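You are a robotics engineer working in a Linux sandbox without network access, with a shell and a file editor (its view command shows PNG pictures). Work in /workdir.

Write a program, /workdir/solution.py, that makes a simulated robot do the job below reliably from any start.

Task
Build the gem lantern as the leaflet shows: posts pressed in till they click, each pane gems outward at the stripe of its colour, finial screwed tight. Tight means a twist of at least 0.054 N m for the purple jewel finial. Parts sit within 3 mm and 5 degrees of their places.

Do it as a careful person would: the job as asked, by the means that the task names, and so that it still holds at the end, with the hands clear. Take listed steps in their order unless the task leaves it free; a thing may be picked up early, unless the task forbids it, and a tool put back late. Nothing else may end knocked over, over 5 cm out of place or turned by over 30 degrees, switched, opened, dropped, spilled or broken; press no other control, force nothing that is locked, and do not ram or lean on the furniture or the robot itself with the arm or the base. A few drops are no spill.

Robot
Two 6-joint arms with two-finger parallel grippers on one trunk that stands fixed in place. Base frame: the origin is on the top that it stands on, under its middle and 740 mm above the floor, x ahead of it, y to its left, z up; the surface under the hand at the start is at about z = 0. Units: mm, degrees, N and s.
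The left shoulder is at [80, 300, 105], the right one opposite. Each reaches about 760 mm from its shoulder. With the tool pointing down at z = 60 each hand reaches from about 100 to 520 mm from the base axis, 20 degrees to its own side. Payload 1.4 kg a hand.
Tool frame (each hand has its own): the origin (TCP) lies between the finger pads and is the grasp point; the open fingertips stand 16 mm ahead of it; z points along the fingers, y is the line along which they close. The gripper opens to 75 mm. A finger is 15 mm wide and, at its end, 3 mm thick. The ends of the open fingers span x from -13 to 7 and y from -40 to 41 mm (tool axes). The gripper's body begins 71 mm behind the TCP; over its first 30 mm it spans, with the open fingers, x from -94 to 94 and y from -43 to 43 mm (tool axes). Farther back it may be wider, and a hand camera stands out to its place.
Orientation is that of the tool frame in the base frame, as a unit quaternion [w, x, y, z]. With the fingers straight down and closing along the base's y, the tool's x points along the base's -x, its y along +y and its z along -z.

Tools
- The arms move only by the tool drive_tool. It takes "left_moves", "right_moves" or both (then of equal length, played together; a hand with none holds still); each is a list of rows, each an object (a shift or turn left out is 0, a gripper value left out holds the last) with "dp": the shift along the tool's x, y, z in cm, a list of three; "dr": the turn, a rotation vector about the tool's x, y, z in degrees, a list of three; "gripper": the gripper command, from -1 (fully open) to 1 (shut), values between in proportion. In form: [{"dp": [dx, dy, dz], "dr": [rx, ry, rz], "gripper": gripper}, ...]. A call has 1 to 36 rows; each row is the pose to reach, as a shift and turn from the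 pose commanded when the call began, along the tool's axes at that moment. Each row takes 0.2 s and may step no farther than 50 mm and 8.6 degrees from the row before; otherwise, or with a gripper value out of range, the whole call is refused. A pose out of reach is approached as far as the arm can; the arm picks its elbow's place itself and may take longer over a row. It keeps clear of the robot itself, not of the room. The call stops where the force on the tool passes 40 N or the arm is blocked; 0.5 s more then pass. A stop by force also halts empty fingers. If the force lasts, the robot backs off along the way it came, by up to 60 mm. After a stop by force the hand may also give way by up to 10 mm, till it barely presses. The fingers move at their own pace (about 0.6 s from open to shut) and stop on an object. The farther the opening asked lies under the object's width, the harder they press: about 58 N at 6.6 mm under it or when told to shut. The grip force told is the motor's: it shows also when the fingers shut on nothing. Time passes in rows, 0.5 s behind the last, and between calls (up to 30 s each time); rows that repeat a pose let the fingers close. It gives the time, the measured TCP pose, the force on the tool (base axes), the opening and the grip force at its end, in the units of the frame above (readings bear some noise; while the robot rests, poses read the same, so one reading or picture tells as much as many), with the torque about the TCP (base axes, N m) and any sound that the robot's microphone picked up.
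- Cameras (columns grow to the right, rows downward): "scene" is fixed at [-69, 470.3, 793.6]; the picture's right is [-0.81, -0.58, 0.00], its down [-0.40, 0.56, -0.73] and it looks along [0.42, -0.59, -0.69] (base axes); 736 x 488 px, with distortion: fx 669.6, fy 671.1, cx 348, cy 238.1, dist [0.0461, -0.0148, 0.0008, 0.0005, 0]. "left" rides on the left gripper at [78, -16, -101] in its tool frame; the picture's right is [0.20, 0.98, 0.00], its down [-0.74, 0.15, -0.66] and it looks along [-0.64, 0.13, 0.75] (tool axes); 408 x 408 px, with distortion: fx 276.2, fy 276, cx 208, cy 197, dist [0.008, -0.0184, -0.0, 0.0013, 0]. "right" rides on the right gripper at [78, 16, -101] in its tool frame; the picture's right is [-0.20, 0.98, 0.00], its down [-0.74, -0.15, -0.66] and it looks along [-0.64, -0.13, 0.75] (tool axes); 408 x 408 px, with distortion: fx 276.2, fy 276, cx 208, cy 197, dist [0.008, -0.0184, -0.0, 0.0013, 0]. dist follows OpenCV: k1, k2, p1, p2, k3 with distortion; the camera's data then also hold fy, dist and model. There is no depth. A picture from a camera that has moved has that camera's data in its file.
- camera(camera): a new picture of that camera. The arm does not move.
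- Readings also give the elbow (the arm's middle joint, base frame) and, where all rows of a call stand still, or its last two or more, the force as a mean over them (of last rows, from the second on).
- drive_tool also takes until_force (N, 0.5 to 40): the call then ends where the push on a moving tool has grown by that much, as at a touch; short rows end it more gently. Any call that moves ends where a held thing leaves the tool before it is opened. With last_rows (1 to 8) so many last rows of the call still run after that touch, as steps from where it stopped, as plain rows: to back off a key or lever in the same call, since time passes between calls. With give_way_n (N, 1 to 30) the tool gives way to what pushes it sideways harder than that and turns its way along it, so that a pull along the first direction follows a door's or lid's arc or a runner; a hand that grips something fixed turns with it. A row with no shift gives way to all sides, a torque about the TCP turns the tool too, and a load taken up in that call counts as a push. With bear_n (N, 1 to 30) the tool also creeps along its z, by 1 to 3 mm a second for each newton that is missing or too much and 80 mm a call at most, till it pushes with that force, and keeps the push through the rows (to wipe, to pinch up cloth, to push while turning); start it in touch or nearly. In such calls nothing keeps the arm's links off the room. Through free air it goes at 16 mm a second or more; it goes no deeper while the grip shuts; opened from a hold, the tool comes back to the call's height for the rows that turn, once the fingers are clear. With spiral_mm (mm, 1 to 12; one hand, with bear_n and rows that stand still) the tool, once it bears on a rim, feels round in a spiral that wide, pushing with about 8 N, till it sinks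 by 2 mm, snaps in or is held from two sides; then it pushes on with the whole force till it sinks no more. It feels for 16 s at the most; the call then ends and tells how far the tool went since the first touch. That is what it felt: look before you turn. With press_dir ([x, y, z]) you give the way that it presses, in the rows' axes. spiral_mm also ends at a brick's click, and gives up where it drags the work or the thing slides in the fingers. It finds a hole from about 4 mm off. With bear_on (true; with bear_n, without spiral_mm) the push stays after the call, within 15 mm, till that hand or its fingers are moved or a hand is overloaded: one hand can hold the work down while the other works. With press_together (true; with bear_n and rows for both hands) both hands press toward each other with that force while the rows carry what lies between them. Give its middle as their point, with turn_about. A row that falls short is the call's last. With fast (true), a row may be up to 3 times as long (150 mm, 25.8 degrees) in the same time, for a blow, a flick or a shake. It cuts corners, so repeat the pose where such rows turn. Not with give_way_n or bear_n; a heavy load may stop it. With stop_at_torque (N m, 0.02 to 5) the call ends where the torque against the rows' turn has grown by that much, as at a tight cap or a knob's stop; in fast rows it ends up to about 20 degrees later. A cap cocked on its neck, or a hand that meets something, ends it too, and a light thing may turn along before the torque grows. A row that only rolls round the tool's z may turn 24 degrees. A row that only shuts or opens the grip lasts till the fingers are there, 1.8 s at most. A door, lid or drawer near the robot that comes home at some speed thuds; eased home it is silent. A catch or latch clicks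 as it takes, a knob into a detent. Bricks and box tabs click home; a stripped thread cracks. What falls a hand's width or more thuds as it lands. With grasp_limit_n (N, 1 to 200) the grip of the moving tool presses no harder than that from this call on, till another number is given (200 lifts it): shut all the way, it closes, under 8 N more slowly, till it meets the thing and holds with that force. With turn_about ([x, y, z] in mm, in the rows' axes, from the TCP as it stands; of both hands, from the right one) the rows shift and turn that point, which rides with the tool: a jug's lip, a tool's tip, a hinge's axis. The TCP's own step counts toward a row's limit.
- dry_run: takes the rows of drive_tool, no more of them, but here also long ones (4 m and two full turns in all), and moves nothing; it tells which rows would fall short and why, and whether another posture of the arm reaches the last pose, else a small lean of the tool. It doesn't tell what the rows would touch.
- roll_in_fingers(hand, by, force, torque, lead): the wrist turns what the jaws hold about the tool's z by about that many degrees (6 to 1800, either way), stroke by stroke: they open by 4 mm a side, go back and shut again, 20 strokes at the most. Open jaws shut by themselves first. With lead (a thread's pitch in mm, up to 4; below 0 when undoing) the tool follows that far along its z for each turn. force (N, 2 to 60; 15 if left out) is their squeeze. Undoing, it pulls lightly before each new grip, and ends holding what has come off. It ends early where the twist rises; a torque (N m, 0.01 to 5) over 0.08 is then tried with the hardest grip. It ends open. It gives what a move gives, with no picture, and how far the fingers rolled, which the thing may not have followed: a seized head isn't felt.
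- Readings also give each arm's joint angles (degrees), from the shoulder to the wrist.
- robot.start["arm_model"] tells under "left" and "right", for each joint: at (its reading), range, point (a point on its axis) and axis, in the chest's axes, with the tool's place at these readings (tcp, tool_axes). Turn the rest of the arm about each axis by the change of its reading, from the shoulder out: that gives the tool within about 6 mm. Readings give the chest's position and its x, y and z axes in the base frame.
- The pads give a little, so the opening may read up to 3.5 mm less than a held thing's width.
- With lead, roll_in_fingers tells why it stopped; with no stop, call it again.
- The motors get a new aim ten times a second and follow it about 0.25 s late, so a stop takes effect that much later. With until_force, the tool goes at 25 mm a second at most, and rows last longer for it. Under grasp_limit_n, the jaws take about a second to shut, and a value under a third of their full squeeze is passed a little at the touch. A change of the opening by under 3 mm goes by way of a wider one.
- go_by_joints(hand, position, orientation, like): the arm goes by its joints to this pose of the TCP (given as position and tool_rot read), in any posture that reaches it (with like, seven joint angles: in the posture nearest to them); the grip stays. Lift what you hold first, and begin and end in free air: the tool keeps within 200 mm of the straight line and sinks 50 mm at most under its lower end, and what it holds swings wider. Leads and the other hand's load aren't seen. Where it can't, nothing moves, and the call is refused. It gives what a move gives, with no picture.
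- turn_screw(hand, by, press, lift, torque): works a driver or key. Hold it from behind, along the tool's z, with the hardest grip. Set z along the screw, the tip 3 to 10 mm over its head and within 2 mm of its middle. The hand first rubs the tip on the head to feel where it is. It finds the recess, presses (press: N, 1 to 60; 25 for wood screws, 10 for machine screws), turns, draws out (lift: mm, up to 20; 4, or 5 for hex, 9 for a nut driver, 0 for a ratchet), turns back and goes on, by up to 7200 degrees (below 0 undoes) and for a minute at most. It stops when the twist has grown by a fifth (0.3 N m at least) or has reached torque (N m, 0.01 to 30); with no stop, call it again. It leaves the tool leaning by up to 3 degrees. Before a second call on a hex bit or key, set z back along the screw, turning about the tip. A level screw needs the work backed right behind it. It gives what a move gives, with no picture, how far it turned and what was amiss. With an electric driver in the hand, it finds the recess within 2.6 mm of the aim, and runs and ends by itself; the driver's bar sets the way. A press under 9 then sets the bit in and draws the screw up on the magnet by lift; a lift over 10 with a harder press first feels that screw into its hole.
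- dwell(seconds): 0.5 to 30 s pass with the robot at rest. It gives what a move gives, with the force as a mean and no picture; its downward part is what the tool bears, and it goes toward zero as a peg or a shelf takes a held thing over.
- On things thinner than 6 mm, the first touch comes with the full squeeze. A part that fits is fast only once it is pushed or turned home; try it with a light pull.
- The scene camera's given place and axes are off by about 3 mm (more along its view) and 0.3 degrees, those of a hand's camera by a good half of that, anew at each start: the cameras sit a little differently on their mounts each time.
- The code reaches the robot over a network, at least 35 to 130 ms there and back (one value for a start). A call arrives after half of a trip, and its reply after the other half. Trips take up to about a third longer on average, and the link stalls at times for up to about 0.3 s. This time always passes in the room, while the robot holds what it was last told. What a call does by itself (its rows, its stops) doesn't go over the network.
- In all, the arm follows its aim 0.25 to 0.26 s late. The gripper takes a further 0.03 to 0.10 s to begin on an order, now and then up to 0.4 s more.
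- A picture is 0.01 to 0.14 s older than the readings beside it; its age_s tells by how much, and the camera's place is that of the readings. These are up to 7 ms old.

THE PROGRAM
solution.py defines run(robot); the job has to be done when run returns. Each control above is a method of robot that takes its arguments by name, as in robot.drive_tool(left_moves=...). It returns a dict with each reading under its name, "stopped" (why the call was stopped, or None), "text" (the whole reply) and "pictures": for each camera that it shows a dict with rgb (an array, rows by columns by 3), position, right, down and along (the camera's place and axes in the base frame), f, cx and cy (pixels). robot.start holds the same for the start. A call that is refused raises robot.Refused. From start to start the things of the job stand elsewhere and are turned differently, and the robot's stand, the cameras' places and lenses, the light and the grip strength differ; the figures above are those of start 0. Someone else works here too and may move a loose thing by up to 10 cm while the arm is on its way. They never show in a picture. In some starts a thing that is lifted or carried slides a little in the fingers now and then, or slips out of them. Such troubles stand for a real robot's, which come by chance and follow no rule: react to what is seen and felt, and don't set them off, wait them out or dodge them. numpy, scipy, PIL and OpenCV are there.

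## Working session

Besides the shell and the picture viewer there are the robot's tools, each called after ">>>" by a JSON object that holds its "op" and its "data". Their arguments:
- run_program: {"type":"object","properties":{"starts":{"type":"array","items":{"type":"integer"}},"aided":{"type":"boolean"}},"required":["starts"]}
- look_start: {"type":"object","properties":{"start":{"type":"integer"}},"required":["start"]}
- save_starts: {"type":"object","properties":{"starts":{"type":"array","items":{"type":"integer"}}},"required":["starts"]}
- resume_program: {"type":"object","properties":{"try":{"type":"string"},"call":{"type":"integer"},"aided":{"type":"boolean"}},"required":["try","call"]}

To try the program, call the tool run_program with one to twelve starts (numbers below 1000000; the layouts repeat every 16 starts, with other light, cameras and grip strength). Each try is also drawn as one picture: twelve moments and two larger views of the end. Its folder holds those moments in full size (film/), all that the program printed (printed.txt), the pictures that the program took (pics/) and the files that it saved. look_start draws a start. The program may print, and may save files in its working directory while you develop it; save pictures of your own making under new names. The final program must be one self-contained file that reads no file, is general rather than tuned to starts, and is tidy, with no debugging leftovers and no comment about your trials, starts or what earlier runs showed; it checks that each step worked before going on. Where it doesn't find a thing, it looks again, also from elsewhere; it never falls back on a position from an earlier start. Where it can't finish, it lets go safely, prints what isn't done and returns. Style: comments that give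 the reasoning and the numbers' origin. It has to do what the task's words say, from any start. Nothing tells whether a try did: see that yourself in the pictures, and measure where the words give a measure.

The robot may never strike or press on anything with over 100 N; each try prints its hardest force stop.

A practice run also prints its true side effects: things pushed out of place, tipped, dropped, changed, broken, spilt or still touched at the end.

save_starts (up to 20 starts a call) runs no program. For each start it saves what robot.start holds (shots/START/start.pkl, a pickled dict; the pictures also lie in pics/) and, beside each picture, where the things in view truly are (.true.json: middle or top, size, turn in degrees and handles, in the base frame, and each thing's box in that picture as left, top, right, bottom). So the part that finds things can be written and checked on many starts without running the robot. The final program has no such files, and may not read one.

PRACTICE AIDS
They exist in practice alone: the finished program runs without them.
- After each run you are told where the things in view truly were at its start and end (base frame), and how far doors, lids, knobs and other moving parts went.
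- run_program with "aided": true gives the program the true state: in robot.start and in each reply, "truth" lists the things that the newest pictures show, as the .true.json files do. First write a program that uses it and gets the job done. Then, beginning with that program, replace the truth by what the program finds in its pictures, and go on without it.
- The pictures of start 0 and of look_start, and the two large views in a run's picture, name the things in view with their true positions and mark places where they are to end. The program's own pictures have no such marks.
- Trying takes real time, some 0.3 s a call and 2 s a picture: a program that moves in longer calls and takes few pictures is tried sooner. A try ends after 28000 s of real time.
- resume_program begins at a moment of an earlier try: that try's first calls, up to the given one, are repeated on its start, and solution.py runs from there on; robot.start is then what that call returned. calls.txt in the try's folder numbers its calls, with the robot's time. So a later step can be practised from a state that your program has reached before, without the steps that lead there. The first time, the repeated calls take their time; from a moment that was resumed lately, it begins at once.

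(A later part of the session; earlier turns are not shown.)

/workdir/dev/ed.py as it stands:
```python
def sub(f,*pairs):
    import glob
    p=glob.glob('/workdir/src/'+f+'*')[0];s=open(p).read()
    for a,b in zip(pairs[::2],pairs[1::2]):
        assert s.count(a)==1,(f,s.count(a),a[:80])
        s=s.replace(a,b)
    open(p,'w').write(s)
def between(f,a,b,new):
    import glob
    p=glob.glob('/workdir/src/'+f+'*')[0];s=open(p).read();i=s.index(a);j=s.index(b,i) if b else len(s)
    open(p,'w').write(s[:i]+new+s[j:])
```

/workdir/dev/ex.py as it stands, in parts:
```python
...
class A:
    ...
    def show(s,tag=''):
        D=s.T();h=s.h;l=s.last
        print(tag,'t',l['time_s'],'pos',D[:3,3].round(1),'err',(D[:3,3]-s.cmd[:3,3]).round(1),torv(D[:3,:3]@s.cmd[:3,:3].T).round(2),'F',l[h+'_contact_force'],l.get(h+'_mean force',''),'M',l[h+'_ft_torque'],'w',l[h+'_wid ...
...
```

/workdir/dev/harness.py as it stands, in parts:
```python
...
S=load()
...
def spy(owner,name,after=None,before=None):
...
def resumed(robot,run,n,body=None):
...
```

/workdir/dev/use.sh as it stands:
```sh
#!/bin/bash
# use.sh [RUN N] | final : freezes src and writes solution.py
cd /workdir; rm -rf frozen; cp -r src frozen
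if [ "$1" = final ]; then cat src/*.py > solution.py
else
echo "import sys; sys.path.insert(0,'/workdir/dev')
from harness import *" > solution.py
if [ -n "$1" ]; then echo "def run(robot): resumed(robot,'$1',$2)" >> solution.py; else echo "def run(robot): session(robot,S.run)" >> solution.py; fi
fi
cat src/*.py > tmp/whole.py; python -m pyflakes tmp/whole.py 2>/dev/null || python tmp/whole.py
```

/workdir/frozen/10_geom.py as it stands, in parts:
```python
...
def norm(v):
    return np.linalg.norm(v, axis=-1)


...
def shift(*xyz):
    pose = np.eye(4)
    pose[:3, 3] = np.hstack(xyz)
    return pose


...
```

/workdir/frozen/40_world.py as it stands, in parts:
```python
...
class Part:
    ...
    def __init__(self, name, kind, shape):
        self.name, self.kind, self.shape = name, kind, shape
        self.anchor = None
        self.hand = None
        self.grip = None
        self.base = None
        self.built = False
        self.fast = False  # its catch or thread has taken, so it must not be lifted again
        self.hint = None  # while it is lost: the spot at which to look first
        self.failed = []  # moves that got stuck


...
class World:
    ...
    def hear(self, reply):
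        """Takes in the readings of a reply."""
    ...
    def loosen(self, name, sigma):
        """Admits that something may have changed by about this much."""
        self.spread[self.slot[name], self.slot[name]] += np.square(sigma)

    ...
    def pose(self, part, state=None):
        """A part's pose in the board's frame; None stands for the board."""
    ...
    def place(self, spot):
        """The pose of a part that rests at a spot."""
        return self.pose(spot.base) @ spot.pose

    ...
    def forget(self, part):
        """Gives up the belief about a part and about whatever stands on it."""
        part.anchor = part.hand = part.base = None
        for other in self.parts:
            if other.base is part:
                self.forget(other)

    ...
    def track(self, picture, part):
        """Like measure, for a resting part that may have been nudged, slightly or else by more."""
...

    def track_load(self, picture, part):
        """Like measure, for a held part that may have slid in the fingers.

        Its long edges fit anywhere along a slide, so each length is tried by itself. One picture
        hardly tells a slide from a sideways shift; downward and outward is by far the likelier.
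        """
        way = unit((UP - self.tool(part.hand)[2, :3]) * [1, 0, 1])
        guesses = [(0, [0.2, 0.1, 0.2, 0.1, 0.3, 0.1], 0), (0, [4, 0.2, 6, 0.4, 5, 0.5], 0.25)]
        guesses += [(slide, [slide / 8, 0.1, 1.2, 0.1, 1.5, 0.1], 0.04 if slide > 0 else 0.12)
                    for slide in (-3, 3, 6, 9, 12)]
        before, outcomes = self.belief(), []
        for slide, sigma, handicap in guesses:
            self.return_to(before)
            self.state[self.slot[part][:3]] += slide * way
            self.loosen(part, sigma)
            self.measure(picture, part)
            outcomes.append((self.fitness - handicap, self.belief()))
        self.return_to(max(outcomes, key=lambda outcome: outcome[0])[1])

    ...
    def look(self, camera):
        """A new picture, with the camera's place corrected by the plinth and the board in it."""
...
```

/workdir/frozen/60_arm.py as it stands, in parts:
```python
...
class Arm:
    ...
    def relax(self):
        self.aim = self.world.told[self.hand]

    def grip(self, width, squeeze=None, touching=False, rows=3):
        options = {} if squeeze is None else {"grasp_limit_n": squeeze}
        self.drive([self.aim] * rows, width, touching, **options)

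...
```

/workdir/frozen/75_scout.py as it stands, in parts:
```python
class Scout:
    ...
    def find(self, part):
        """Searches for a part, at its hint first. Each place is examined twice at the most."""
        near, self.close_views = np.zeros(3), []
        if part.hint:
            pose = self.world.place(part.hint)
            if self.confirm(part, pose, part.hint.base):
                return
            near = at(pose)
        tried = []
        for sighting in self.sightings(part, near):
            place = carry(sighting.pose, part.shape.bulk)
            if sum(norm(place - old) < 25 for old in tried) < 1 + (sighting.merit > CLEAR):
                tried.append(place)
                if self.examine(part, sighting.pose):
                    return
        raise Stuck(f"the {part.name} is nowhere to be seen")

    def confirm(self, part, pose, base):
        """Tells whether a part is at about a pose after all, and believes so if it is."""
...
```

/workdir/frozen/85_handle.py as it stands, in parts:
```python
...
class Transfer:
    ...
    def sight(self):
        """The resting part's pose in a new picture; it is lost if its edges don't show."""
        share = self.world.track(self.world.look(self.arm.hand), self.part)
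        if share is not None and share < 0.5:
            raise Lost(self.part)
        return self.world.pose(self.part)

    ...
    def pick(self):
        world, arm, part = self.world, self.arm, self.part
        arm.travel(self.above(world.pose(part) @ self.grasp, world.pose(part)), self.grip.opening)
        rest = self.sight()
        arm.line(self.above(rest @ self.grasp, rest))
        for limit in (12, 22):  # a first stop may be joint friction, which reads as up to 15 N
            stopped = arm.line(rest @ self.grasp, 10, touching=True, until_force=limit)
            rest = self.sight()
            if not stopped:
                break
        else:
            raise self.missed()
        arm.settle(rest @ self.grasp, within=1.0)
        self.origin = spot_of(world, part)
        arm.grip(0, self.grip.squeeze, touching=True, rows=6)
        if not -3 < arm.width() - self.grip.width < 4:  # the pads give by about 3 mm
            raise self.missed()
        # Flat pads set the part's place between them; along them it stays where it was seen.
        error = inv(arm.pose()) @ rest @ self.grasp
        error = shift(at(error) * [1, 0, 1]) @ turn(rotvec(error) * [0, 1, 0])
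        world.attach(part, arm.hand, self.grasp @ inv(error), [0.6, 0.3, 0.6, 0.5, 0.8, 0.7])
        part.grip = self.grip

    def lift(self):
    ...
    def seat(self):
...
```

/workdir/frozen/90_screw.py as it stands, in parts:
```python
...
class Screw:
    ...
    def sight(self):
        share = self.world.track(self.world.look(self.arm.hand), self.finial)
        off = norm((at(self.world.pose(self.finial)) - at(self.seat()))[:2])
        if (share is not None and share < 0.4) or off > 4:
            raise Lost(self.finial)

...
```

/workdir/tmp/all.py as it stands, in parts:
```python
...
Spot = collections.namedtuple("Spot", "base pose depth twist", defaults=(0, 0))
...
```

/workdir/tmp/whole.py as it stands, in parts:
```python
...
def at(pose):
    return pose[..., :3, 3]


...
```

>>> {"op": "run_program", "data": {"starts": [1031,1028,1034], "aided": true}}

```text
start 1031: the program ran to its end; ended at 990 s after 519 calls; force stops 0; side effects: none; picture: runs/055_start1031/film.png
truly, at the start (base frame, mm): battery candle middle [252.0, -677.0, 29.0], turned 60.0 degrees; blue gem pane middle [403.0, 105.0, 58.0], turned -90.0 degrees; yellow gem pane middle [403.0, -15.0, 58.0], turned -90.0 degrees; green gem pane middle [403.0, -395.0, 58.0], turned -90.0 degrees; red gem pane middle [403.0, -515.0, 58.0], turned -90.0 degrees; black lantern roof middle [196.0, -509.0, 38.0], turned -156.0 degrees; grooved corner post middle [260.0, 110.0, 70.0], turned -90.0 degrees; grooved corner post middle [260.0, 60.0, 70.0], turned -90.0 degrees; grooved corner post middle [260.0, 10.0, 70.0], turned -90.0 degrees; grooved corner post middle [260.0, -40.0, 70.0], turned -90.0 degrees; purple jewel finial middle [311.0, -569.0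, 25.0], turned 45.0 degrees; white washing basket middle [415.0, 340.0, 30.0], turned -90.0 degrees; pink t-shirt middle [314.0, 335.0, 36.0], its own corners (two of the hem, then the upper outer ends) [[307.0, 399.0, 5.0], [294.0, 367.0, 6.0], [333.0, 257.0, 5.0], [282.0, 413.0, 6.0]], the middle of its top edge [346.0, 394.0, 37.0], 20% lying open; black lantern plinth middle [310.0, -205.0, 21.0], turned -90.0 degrees; lantern project board middle [345.0, -205.0, 16.0], turned -90.0 degrees; yellow t-shirt middle [558.0, 335.0, 36.0], its own corners (two of the hem, then the upper outer ends) [[551.0, 399.0, 5.0], [538.0, 367.0, 6.0], [577.0, 257.0, 5.0], [526.0, 413.0, 6.0]], the middle of its top edge [590.0, 394.0, 37.0], 20% lying open
truly, at the end (base frame, mm): blue gem pane middle [355.0, -204.0, 82.0], turned 90.0 degrees; red gem pane middle [263.0, -204.0, 82.0], turned -90.0 degrees; black lantern roof middle [309.0, -205.0, 156.0], turned -1.0 degrees; grooved corner post middle [264.0, -159.0, 77.0], turned 180.0 degrees; grooved corner post middle [354.0, -160.0, 77.0], turned 179.0 degrees; grooved corner post middle [264.0, -249.0, 77.0], turned 180.0 degrees; purple jewel finial middle [309.0, -205.0, 195.0], turned 113.0 degrees; pink t-shirt middle [314.0, 335.0, 36.0], its own corners (two of the hem, then the upper outer ends) [[307.0, 399.0, 5.0], [294.0, 367.0, 6.0], [333.0, 257.0, 5.0], [282.0, 413.0, 6.0]], the middle of its top edge [346.0, 394.0, 37.0], 20% lying open; white washing basket middle [415.0, 340.0, 30.0], turned -90.0 degrees; black lantern plinth middle [309.0, -204.0, 21.0], turned -90.0 degrees; lantern project board middle [345.0, -205.0, 16.0], turned -90.0 degrees; yellow t-shirt middle [558.0, 335.0, 36.0], its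 own corners (two of the hem, then the upper outer ends) [[551.0, 399.0, 5.0], [538.0, 367.0, 6.0], [577.0, 257.0, 5.0], [526.0, 413.0, 6.0]], the middle of its top edge [590.0, 394.0, 37.0], 20% lying open
517 The finial bears a twist of 0.20 N m
519 Done: the lantern is built
calls 519 real 948 cpu 65

start 1028: the program ran to its end; ended at 955 s after 467 calls; force stops 0; side effects: none; picture: runs/055_start1028/film.png
truly, at the start (base frame, mm): battery candle middle [334.0, -20.0, 38.0], turned -102.0 degrees; blue gem pane middle [403.0, 405.0, 58.0], turned -90.0 degrees; yellow gem pane middle [403.0, 285.0, 58.0], turned -90.0 degrees; green gem pane middle [403.0, -95.0, 58.0], turned -90.0 degrees; red gem pane middle [403.0, -215.0, 58.0], turned -90.0 degrees; black lantern roof middle [285.0, -150.0, 40.0], turned -90.0 degrees; grooved corner post middle [260.0, 410.0, 70.0], turned -90.0 degrees; grooved corner post middle [260.0, 360.0, 70.0], turned -90.0 degrees; grooved corner post middle [260.0, 310.0, 70.0], turned -90.0 degrees; grooved corner post middle [260.0, 260.0, 70.0], turned -90.0 degrees; black lantern plinth middle [310.0, 95.0, 21.0], turned -90.0 degrees; lantern project board middle [345.0, 95.0, 16.0], turned -90.0 degrees; gem lantern leaflet middle [633.0, 200.0, 133.0], turned -97.0 degrees; pink t-shirt middle [314.0, 635.0, 36.0], its own corners (two of the hem, then the upper outer ends) [[307.0, 699.0, 5.0], [294.0, 667.0, 6.0], [333.0, 557.0, 5.0], [282.0, 713.0, 6.0]], the middle of its top edge [346.0, 694.0, 37.0], 20% lying open; white washing basket middle [415.0, 640.0, 30.0], turned -90.0 degrees; yellow t-shirt middle [558.0, 635.0, 36.0], its own corners (two of the hem, then the upper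 outer ends) [[551.0, 699.0, 5.0], [538.0, 667.0, 6.0], [577.0, 557.0, 5.0], [526.0, 713.0, 6.0]], the middle of its top edge [590.0, 694.0, 37.0], 20% lying open
truly, at the end (base frame, mm): yellow gem pane middle [310.0, 141.0, 82.0], turned -180.0 degrees; red gem pane middle [264.0, 95.0, 82.0], turned -91.0 degrees; black lantern roof middle [310.0, 95.0, 156.0], turned -1.0 degrees; grooved corner post middle [265.0, 140.0, 77.0], turned -90.0 degrees; grooved corner post middle [355.0, 140.0, 77.0], turned -91.0 degrees; grooved corner post middle [265.0, 50.0, 77.0], turned -180.0 degrees; purple jewel finial middle [310.0, 95.0, 195.0], turned -82.0 degrees; pink t-shirt middle [314.0, 635.0, 36.0], its own corners (two of the hem, then the upper outer ends) [[307.0, 699.0, 5.0], [294.0, 667.0, 6.0], [333.0, 557.0, 5.0], [282.0, 713.0, 6.0]], the middle of its top edge [346.0, 694.0, 37.0], 20% lying open; black lantern plinth middle [310.0, 95.0, 21.0], turned -90.0 degrees; lantern project board middle [345.0, 95.0, 16.0], turned -90.0 degrees; white washing basket middle [415.0, 640.0, 30.0], turned -90.0 degrees
465 The finial bears a twist of 0.20 N m
467 Done: the lantern is built
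calls 467 real 884 cpu 65

start 1034: the program ran to its end; ended at 1012 s after 505 calls; force stops 0; side effects: none; picture: runs/055_start1034/film.png
truly, at the start (base frame, mm): battery candle middle [438.0, -303.0, 38.0], turned 157.0 degrees; blue gem pane middle [403.0, 105.0, 58.0], turned -90.0 degrees; yellow gem pane middle [403.0, -15.0, 58.0], turned -90.0 degrees; green gem pane middle [403.0, -395.0, 58.0], turned -90.0 degrees; red gem pane middle [403.0, -515.0, 58.0], turned -90.0 degrees; black lantern roof middle [198.0, -379.0, 38.0], turned -163.0 degrees; grooved corner post middle [260.0, 110.0, 70.0], turned -90.0 degrees; grooved corner post middle [260.0, 60.0, 70.0], turned -90.0 degrees; grooved corner post middle [260.0, 10.0, 70.0], turned -90.0 degrees; grooved corner post middle [260.0, -40.0, 70.0], turned -90.0 degrees; purple jewel finial middle [292.0, -683.0, 13.0], turned -7.0 degrees; white washing basket middle [415.0, 340.0, 30.0], turned -90.0 degrees; pink t-shirt middle [314.0, 335.0, 36.0], its own corners (two of the hem, then the upper outer ends) [[307.0, 399.0, 5.0], [294.0, 367.0, 6.0], [333.0, 257.0, 5.0], [282.0, 413.0, 6.0]], the middle of its top edge [346.0, 394.0, 37.0], 20% lying open; black lantern plinth middle [310.0, -205.0, 21.0], turned -90.0 degrees; lantern project board middle [345.0, -205.0, 16.0], turned -90.0 degrees; yellow t-shirt middle [558.0, 335.0, 36.0], its own corners (two of the hem, then the upper outer ends) [[551.0, 399.0, 5.0], [538.0, 367.0, 6.0], [577.0, 257.0, 5.0], [526.0, 413.0, 6.0]], the middle of its top edge [590.0, 394.0, 37.0], 20% lying open
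truly, at the end (base frame, mm): blue gem pane middle [355.0, -206.0, 82.0], turned 90.0 degrees; red gem pane middle [263.0, -205.0, 82.0], turned -90.0 degrees; black lantern roof middle [309.0, -206.0, 156.0], turned 179.0 degrees; grooved corner post middle [265.0, -160.0, 77.0], turned 179.0 degrees; purple jewel finial middle [309.0, -206.0, 195.0], turned -106.0 degrees; pink t-shirt middle [314.0, 335.0, 36.0], its own corners (two of the hem, then the upper outer ends) [[307.0, 399.0, 5.0], [294.0, 367.0, 6.0], [333.0, 257.0, 5.0], [282.0, 413.0, 6.0]], the middle of its top edge [346.0, 394.0, 37.0], 20% lying open; white washing basket middle [415.0, 340.0, 30.0], turned -90.0 degrees; black lantern plinth middle [309.0, -206.0, 21.0], turned -91.0 degrees; lantern project board middle [345.0, -205.0, 16.0], turned -90.0 degrees; yellow t-shirt middle [558.0, 335.0, 36.0], its own corners (two of the hem, then the upper outer ends) [[551.0, 399.0, 5.0], [538.0, 367.0, 6.0], [577.0, 257.0, 5.0], [526.0, 413.0, 6.0]], the middle of its top edge [590.0, 394.0, 37.0], 20% lying open
503 The finial bears a twist of 0.17 N m
505 Done: the lantern is built
calls 505 real 967 cpu 76
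```

```bash
cd /workdir && grep -n "^CK\|PLAN finial" runs/055_start1031/out.txt | tail -5; N=$(grep -B3 "PLAN finial" runs/055_start1031/out.txt | grep "^CK" | head -1 | cut -d' ' -f2); echo $N; cat >> dev/harness.py <<'E'
def after_drop(tries=None):
    """test aid: goes on from a finial's drop in an unlogged try, with the belief of a logged one"""
    def body(rec,B):
        w=B.world;S.print('TEXT',rec.r.start['text'][-330:].replace('\n',' | '),rec.r.start['stopped'],rec.r.start['right_width'])
        w.hear(rec.r.start);w.loosen(w.plinth,[1,1,0,0,0,1]);w.loosen(w.roof,[1,1,0,0,0,1])
        for a in B.arms.values(): a.relax()
        w.finial.hint=S.Spot(w.roof,S.shift(0,0,S.KNOB_TOP),S.STUD,60);w.forget(w.finial);B.arms['right'].grip(42)
        if tries:
            n=[0]
            def count(*a):
                n[0]+=1
                if n[0]>tries: raise RuntimeError('enough')
            spy(S.Builder,'advance',before=count)
        S.Builder=lambda robot:B;S.run(rec)
    return body
E
cat > solution.py <<E
import sys; sys.path.insert(0,'/workdir/dev')
from harness import *
def run(robot): resumed(robot,'055_start1031',$N,after_drop(2))
E
cat solution.py
```

```text
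852:CK 311
923:CK 336
924:PLAN finial [('right', 1.4, 25)]
1026:CK 364
1233:CK 518
336
import sys; sys.path.insert(0,'/workdir/dev')
from harness import *
def run(robot): resumed(robot,'055_start1031',336,after_drop(2))
```

>>> {"op": "resume_program", "data": {"try": "054_start1031", "call": 337, "aided": true}}

```text
start 1031: the program ran to its end; ended at 731 s after 28 calls; force stops 0; side effects: none; picture: runs/056_start1031/film.png
truly, at the start (base frame, mm): battery candle middle [252.0, -677.0, 29.0], turned 60.0 degrees; blue gem pane middle [403.0, 105.0, 58.0], turned -90.0 degrees; yellow gem pane middle [403.0, -15.0, 58.0], turned -90.0 degrees; green gem pane middle [403.0, -395.0, 58.0], turned -90.0 degrees; red gem pane middle [403.0, -515.0, 58.0], turned -90.0 degrees; black lantern roof middle [196.0, -509.0, 38.0], turned -156.0 degrees; grooved corner post middle [260.0, 110.0, 70.0], turned -90.0 degrees; grooved corner post middle [260.0, 60.0, 70.0], turned -90.0 degrees; grooved corner post middle [260.0, 10.0, 70.0], turned -90.0 degrees; grooved corner post middle [260.0, -40.0, 70.0], turned -90.0 degrees; purple jewel finial middle [311.0, -569.0, 25.0], turned 45.0 degrees; white washing basket middle [415.0, 340.0, 30.0], turned -90.0 degrees; pink t-shirt middle [314.0, 335.0, 36.0], its own corners (two of the hem, then the upper outer ends) [[307.0, 399.0, 5.0], [294.0, 367.0, 6.0], [333.0, 257.0, 5.0], [282.0, 413.0, 6.0]], the middle of its top edge [346.0, 394.0, 37.0], 20% lying open; black lantern plinth middle [310.0, -205.0, 21.0], turned -90.0 degrees; lantern project board middle [345.0, -205.0, 16.0], turned -90.0 degrees; yellow t-shirt middle [558.0, 335.0, 36.0], its own corners (two of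 the hem, then the upper outer ends) [[551.0, 399.0, 5.0], [538.0, 367.0, 6.0], [577.0, 257.0, 5.0], [526.0, 413.0, 6.0]], the middle of its top edge [590.0, 394.0, 37.0], 20% lying open
truly, at the end (base frame, mm): red gem pane middle [264.0, -205.0, 82.0], turned -90.0 degrees; black lantern roof middle [309.0, -205.0, 156.0], turned 0.0 degrees; grooved corner post middle [265.0, -160.0, 77.0], turned -180.0 degrees; grooved corner post middle [355.0, -160.0, 77.0], turned 180.0 degrees; grooved corner post middle [265.0, -250.0, 77.0], turned 180.0 degrees; grooved corner post middle [355.0, -250.0, 77.0], turned -179.0 degrees; purple jewel finial middle [320.0, -441.0, 25.0], turned 83.0 degrees; black lantern plinth middle [310.0, -205.0, 21.0], turned -90.0 degrees; lantern project board middle [345.0, -205.0, 16.0], turned -90.0 degrees; pink t-shirt middle [314.0, 335.0, 36.0], its own corners (two of the hem, then the upper outer ends) [[307.0, 399.0, 5.0], [294.0, 367.0, 6.0], [333.0, 257.0, 5.0], [282.0, 413.0, 6.0]], the middle of its top edge [346.0, 394.0, 37.0], 20% lying open; white washing basket middle [415.0, 340.0, 30.0], turned -90.0 degrees; yellow t-shirt middle [558.0, 335.0, 36.0], its own corners (two of the hem, then the upper outer ends) [[551.0, 399.0, 5.0], [538.0, 367.0, 6.0], [577.0, 257.0, 5.0], [526.0, 413.0, 6.0]], the middle of its top edge [590.0, 394.0, 37.0], 20% lying open; gem lantern leaflet middle [658.0, -141.0, 133.0], turned -89.0 degrees
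336 TEXT .0, 89.3, 68.9, 91.2, 2.5] | right_elbow: [96.6, -304.7, 368.2] | right joints allow a turn about the tool's z of: [120.0, -120.0] | chest position: [-0.0, 0.1, 105.1] | chest axes: [[1.0, 0.0, 0.0], [0.0, 1.0, 0.0], [0.0, 0.0, 1.0]] | stopped in row 11 (right hand): the held thing left the tool; the commanded pose is now the measured one stopped in row 11 (right hand): the held thing left the tool; the commanded pose is now the measured one 6.5
350 Lost the finial; looking for it
359 Lost the finial; looking for it
rt1031/all.py", line 2375, in install
    part.built = self.advance(part, goal)
                 ~~~~~~~~~~~~^^^^^^^^^^^^
  File "/workdir/dev/harness.py", line 62, in g
    if before: before(*a,**k)
               ~~~~~~^^^^^^^^
  File "/workdir/dev/harness.py", line 166, in count
    if n[0]>tries: raise RuntimeError('enough')
                   ^^^^^^^^^^^^^^^^^^^^^^^^^^^^
RuntimeError: enough

calls 364 real 99 cpu 51
```

```bash
cd /workdir && cp tmp/solution_054.py solution.py; grep -v "^       board\|^       plinth\|^       roof" runs/056_start1031/out.txt | cut -c1-190 | head -90
```

```text
! TEXT .0, 89.3, 68.9, 91.2, 2.5] | right_elbow: [96.6, -304.7, 368.2] | right joints allow a turn about the tool's z of: [120.0, -120.0] | chest position: [-0.0, 0.1, 105.1] | chest axes: [
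337 R grip 3  t632 [ 373.4 -354.1  171.3] F [ 0.1 -0.2  0.3] tz 0.00 w 42.3 g0  
PLAN yellow pane []
PLAN blue pane []
PLAN blue pane []
PLAN yellow pane []
PLAN red pane []
PLAN green pane []
PLAN green pane []
PLAN red pane []
338 PIC scene check_loose_parts>check_plinth>look
339 R check_loose_parts>find>confirm>close_ups>look_at>follow 19  t662 [ 210.4 -218.6  279.6] F [-0.7  0.2  0.7] tz -0.05 w 75.1 g0  
340 PIC right check_loose_parts>find>confirm>close_ups>look_at>look
       finial 0.29 [  0.2   0.8 179. ] r[ -0.   -0.1 179.9] sd[2. 2. 2. 2. 2. 5.] dcam [0. 0. 0.] 
       finial 0.29 [  0.2   0.8 179. ] r[ -0.   -0.1 179.9] sd[2.3 2.3 2.3 2.3 2.3 5.1] dcam [0. 0. 0.] 
       finial 0.34 [  0.2   0.8 179. ] r[ -0.   -0.1 179.9] sd[6.3 6.3 2.5 2.8 2.8 9.4] dcam [0. 0. 0.] 
341 R check_loose_parts>find>sightings>sightings_in>sweep>park>travel>follow 14  t666 [ 222.8 -393.6  322.7] F [ 0.1  0.2 -1.1] tz 0.00 w 75.1 g0  
342 PIC scene check_loose_parts>find>sightings>sightings_in>sweep
     fits finial [   8. -234.   25.] [(26.1, 0.94, 170), (23.7, 0.91, 174), (18.1, 0.9, 131)]
343 R check_loose_parts>find>examine>close_ups>look_at>follow 15  t670 [ 323.4 -436.4  124.5] F [-1.5  0.9 -0.5] tz 0.05 w 75.1 g0  
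344 PIC right check_loose_parts>find>examine>close_ups>look_at>look
     fits finial [   9.2 -235.8   20.7] [(75.1, 0.96, 179), (73.4, 0.96, 179), (24.8, 0.67, 59)]
345 R check_loose_parts>find>examine>close_ups>look_at>follow 17  t675 [ 321.4 -439.5  121.3] F [ 0.8 -0.6  0.7] tz -0.03 w 75.1 g0  
346 PIC right check_loose_parts>find>examine>close_ups>look_at>look
EXAMINED finial True [  12.1 -238.1   40.9] r[ -8.    6.4 -79. ] [   9.5 -236.4   44.7] r[   0.    -0.1 -156.2]
CK 346
PLAN finial [('right', 3.1, 140), ('left', 3.5, 65)]
347 R pick>travel>follow 28  t692 [ 317.2 -440.3   70.2] F [ 0.4 -1.   0. ] tz -0.01 w 42.1 g0  
348 PIC right pick>sight>look
       finial 0.48 [   9.5 -236.4   44.7] r[   0.    -0.1 -156.2] sd[1.5 1.5 1.  2.  2.  4. ] dcam [0. 0. 0.] 
       finial 0.49 [   9.5 -236.4   44.7] r[   0.    -0.1 -156.2] sd[1.9 1.9 1.6 2.3 2.3 4.2] dcam [0. 0. 0.] 
       finial 0.46 [   9.5 -236.4   44.7] r[   0.    -0.1 -156.2] sd[6.2 6.2 1.8 2.8 2.8 8.9] dcam [0. 0. 0.] 
349 R back_off>grip 3  t694 [ 317.2 -440.3   70.1] F [ 0.2 -0.7 -0.4] tz 0.02 w 42.1 g0  
350 R back_off>line 3  t695 [ 317.2 -440.3   70.2] F [ 0.5 -0.6 -0.3] tz 0.01 w 42.1 g0  
! Lost the finial; looking for it
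351 PIC scene check_loose_parts>check_plinth>look
352 R check_loose_parts>find>confirm>close_ups>look_at>follow 18  t700 [ 321.8 -437.7  127.7] F [-0.2  0.   0.8] tz -0.02 w 74.9 g0  
353 PIC right check_loose_parts>find>confirm>close_ups>look_at>look
       finial 0.94 [  10.3 -234.9   44.4] r[-0.4 -0.5 80.5] sd[0.2 0.4 0.9 0.6 0.5 0.8] dcam [-0. -0.  0.] 
354 R check_loose_parts>find>confirm>close_ups>look_at>follow 17  t704 [ 320.6 -438.7  124.9] F [-0.5  0.1  0. ] tz 0.01 w 74.9 g0  
355 PIC right check_loose_parts>find>confirm>close_ups>look_at>look
       finial 0.85 [  10.5 -236.    41.8] r[-0.2 -0.1 32. ] sd[0.1 0.1 0.3 0.4 0.4 0.5] dcam [0.  0.2 0.1] 
       finial 0.80 [   9.8 -236.3   43.6] r[  0.   -0.4 176.1] sd[0.4 0.2 0.8 0.5 0.5 0.7] dcam [0. 0. 0.] 
       finial 0.85 [   9.7 -236.3   43.7] r[  0.3  -0.2 -96.1] sd[0.4 0.2 0.9 0.5 0.6 0.7] dcam [0. 0. 0.] 
CK 355
PLAN finial [('right', 3.6, 140), ('left', 3.5, 65)]
356 R pick>travel>follow 28  t720 [ 317.8 -441.4   67.2] F [ 0.5 -0.9 -0.2] tz 0.02 w 42.1 g0  
357 PIC right pick>sight>look
       finial 0.48 [  10.5 -236.    41.8] r[-0.2 -0.1 37.8] sd[0.1 0.1 0.3 0.4 0.4 0.5] dcam [0. 0. 0.] 
       finial 0.47 [  10.5 -236.    41.8] r[-0.2 -0.1 37.8] sd[1.2 1.2 1.2 1.3 1.3 1.3] dcam [0. 0. 0.] 
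       finial 0.48 [  10.5 -236.    41.8] r[-0.2 -0.1 37.8] sd[6.  6.  1.5 2.  2.  8. ] dcam [0. 0. 0.] 
358 R back_off>grip 3  t722 [ 317.8 -441.3   67.2] F [ 0.4 -0.7 -0.3] tz 0.02 w 42.1 g0  
359 R back_off>line 3  t723 [ 317.7 -441.4   67.5] F [ 0.5 -0.8 -0.6] tz 0.04 w 42.1 g0  
! Lost the finial; looking for it
360 PIC scene check_loose_parts>check_plinth>look
361 R check_loose_parts>find>confirm>close_ups>look_at>follow 18  t727 [ 322.9 -437.8  125.4] F [-0.5 -0.1  0.4] tz -0.04 w 75.0 g0  
362 PIC right check_loose_parts>find>confirm>close_ups>look_at>look
       finial 0.96 [  10.1 -234.7   45. ] r[ -0.2  -0.7 139.8] sd[0.2 0.4 0.9 0.6 0.5 0.7] dcam [ 0. -0. -0.] 
363 R check_loose_parts>find>confirm>close_ups>look_at>follow 17  t731 [ 321.3 -437.5  122.4] F [ 0.3 -0.4  0.3] tz -0.01 w 75.0 g0  
364 PIC right check_loose_parts>find>confirm>close_ups>look_at>look
       finial 0.81 [  10.3 -235.8   42.6] r[ -0.   -0.6 163.6] sd[0.1 0.1 0.3 0.4 0.4 0.5] dcam [0.  0.3 0.1] 
       finial 0.80 [   9.6 -236.2   44.6] r[   0.4   -0.4 -107.3] sd[0.4 0.2 0.8 0.5 0.5 0.7] dcam [0. 0. 0.] 
       finial 0.83 [   9.6 -236.1   44.6] r[   0.4   -0.5 -114.7] sd[0.4 0.2 0.9 0.6 0.6 0.8] dcam [0. 0. 0.] 
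Traceback (most recent call last):
  File "/workdir/dev/harness.py", line 92, in session
    try: body(rec)
         ~~~~^^^^^
  File "/workdir/dev/harness.py", line 109, in b
    if body: return body(rec,B)
                    ~~~~^^^^^^^
  File "/workdir/dev/harness.py", line 168, in body
    S.Builder=lambda robot:B;S.run(rec)
                             ~~~~~^^^^^
  File "/workdir/runs/056_start1031/all.py", line 2428, in run
    builder.build()
    ~~~~~~~~~~~~~^^
  File "/workdir/runs/056_start1031/all.py", line 2352, in build
    self.install(world.finial, Spot(world.roof, shift(0, 0, KNOB_TOP), STUD, 60))
    ~~~~~~~~~~~~^^^^^^^^^^^^^^^^^^^^^^^^^^^^^^^^^^^^^^^^^^^^^^^^^^^^^^^^^^^^^^^^^
  File "/workdir/runs/056_start1031/all.py", line 2375, in install
    part.built = self.advance(part, goal)
                 ~~~~~~~~~~~~^^^^^^^^^^^^
  File "/workdir/dev/harness.py", line 62, in g
    if before: before(*a,**k)
               ~~~~~~^^^^^^^^
  File "/workdir/dev/harness.py", line 166, in count
    if n[0]>tries: raise RuntimeError('enough')
                   ^^^^^^^^^^^^^^^^^^^^^^^^^^^^
RuntimeError: enough
```

```bash
cd /workdir/dev && cat > e80.py <<'E'
from ed import *
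sub('40','''        self.failed = []  # moves that got stuck
''','''        self.confirmed = False  # it was taken for lost, but other views found it at its hint
        self.failed = []  # moves that got stuck
''','''    def track_load(self, picture, part):
''','''    def misses(self, hand, part, least):
        """Tracks a resting part in a hand's new picture; tells whether too few of its edges show.

        Glare can hide half of them, and does so again from the same place. So this never overrules
        the close-ups that have confirmed the part; then the fingers tell whether it is there.
        """
        share = self.track(self.look(hand), part)
        return share is not None and share < least and not part.confirmed

    def track_load(self, picture, part):
''')
sub('75','''            if self.confirm(part, pose, part.hint.base):
                return
''','''            part.confirmed = self.confirm(part, pose, part.hint.base)
            if part.confirmed:
                return
''')
sub('85','''        share = self.world.track(self.world.look(self.arm.hand), self.part)
        if share is not None and share < 0.5:
''','''        if self.world.misses(self.arm.hand, self.part, 0.5):
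''','''        part.grip = self.grip
''','''        part.grip, part.confirmed = self.grip, False
''')
sub('90','''        share = self.world.track(self.world.look(self.arm.hand), self.finial)
        off = norm((at(self.world.pose(self.finial)) - at(self.seat()))[:2])
        if (share is not None and share < 0.4) or off > 4:
''','''        if (self.world.misses(self.arm.hand, self.finial, 0.4)
                or norm((at(self.world.pose(self.finial)) - at(self.seat()))[:2]) > 4):
''')
E
python3 e80.py && cd .. && dev/use.sh && cat > solution.py <<E
import sys; sys.path.insert(0,'/workdir/dev')
from harness import *
def run(robot): resumed(robot,'055_start1031',336,after_drop())
E
python3 - <<'E'
import glob,re,collections
c=collections.Counter();n=0
for f in sorted(glob.glob('/workdir/runs/*/out.txt')):
    L=open(f).read().split('\n')
    if any('TESTDROP' in l for l in L): continue
    n+=1;part=None
    for i,l in enumerate(L):
        m=re.match(r'PLAN (.*?) \[',l)
        if m: part=m.group(1)
        if 'left the tool' in l and 'TEXT' not in l:
            who=l.split()[2]
            c[(part.split()[-1] if 'pane' in (part or '') else (part or '?').split()[0],who[-30:])]+=1
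print(n);
for k,v in sorted(c.items()): print(k,v)
E
```

```text
159
('finial', 'eat_finial>hover>travel>follow') 3
('pane', 'seat_pane>hover>travel>follow') 1
('post', 'put_back>hover>travel>follow') 1
('post', 'seat_post>hover>travel>follow') 1
('roof', 'hover>travel>follow') 3
('roof', 'lift>bring') 1
```

>>> {"op": "resume_program", "data": {"try": "054_start1031", "call": 337, "aided": true}}

```text
start 1031: the program ran to its end; ended at 761 s after 52 calls; force stops 0; side effects: none; picture: runs/057_start1031/film.png
truly, at the start (base frame, mm): battery candle middle [252.0, -677.0, 29.0], turned 60.0 degrees; blue gem pane middle [403.0, 105.0, 58.0], turned -90.0 degrees; yellow gem pane middle [403.0, -15.0, 58.0], turned -90.0 degrees; green gem pane middle [403.0, -395.0, 58.0], turned -90.0 degrees; red gem pane middle [403.0, -515.0, 58.0], turned -90.0 degrees; black lantern roof middle [196.0, -509.0, 38.0], turned -156.0 degrees; grooved corner post middle [260.0, 110.0, 70.0], turned -90.0 degrees; grooved corner post middle [260.0, 60.0, 70.0], turned -90.0 degrees; grooved corner post middle [260.0, 10.0, 70.0], turned -90.0 degrees; grooved corner post middle [260.0, -40.0, 70.0], turned -90.0 degrees; purple jewel finial middle [311.0, -569.0, 25.0], turned 45.0 degrees; white washing basket middle [415.0, 340.0, 30.0], turned -90.0 degrees; pink t-shirt middle [314.0, 335.0, 36.0], its own corners (two of the hem, then the upper outer ends) [[307.0, 399.0, 5.0], [294.0, 367.0, 6.0], [333.0, 257.0, 5.0], [282.0, 413.0, 6.0]], the middle of its top edge [346.0, 394.0, 37.0], 20% lying open; black lantern plinth middle [310.0, -205.0, 21.0], turned -90.0 degrees; lantern project board middle [345.0, -205.0, 16.0], turned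 -90.0 degrees; yellow t-shirt middle [558.0, 335.0, 36.0], its own corners (two of the hem, then the upper outer ends) [[551.0, 399.0, 5.0], [538.0, 367.0, 6.0], [577.0, 257.0, 5.0], [526.0, 413.0, 6.0]], the middle of its top edge [590.0, 394.0, 37.0], 20% lying open
truly, at the end (base frame, mm): red gem pane middle [264.0, -205.0, 82.0], turned -90.0 degrees; black lantern roof middle [310.0, -204.0, 156.0], turned 0.0 degrees; grooved corner post middle [265.0, -160.0, 77.0], turned -180.0 degrees; grooved corner post middle [355.0, -160.0, 77.0], turned 180.0 degrees; grooved corner post middle [265.0, -250.0, 77.0], turned 180.0 degrees; purple jewel finial middle [310.0, -204.0, 201.0], turned -20.0 degrees; pink t-shirt middle [314.0, 335.0, 36.0], its own corners (two of the hem, then the upper outer ends) [[307.0, 399.0, 5.0], [294.0, 367.0, 6.0], [333.0, 257.0, 5.0], [282.0, 413.0, 6.0]], the middle of its top edge [346.0, 394.0, 37.0], 20% lying open; white washing basket middle [415.0, 340.0, 30.0], turned -90.0 degrees; black lantern plinth middle [310.0, -205.0, 21.0], turned -90.0 degrees; lantern project board middle [345.0, -205.0, 16.0], turned -90.0 degrees; yellow t-shirt middle [558.0, 335.0, 36.0], its own corners (two of the hem, then the upper outer ends) [[551.0, 399.0, 5.0], [538.0, 367.0, 6.0], [577.0, 257.0, 5.0], [526.0, 413.0, 6.0]], the middle of its top edge [590.0, 394.0, 37.0], 20% lying open
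336 TEXT torque: [0.02, 0.01, 0.0] | right_width: 24.8 | right_gripper_force: 17.2 | right_joint angles: [25.8, -8.5, 0.0, 89.1, 80.1, 106.4, 39.0] | right_elbow: [42.9, -306.4, 366.1] | right joints allow a turn about the tool's z of: [80.0, -170.0] | chest position: [-0.0, 0.1, 105.1] | chest axes: [[1.0, 0.0, 0.0], [0.0, 1.0, 0.0], [0.0, 0.0, 1.0]] None 24.8
379 The left hand was stopped on its way
381 The right hand can't reach [-70. 609. 326.]
386 Lost the finial; looking for it
387 The left hand finds no clear way
388 The left hand finds no clear way
388 Gave up: the left hand finds no clear way
388 The left hand finds no clear way
388 Not done: finial
calls 388 real 136 cpu 42
```

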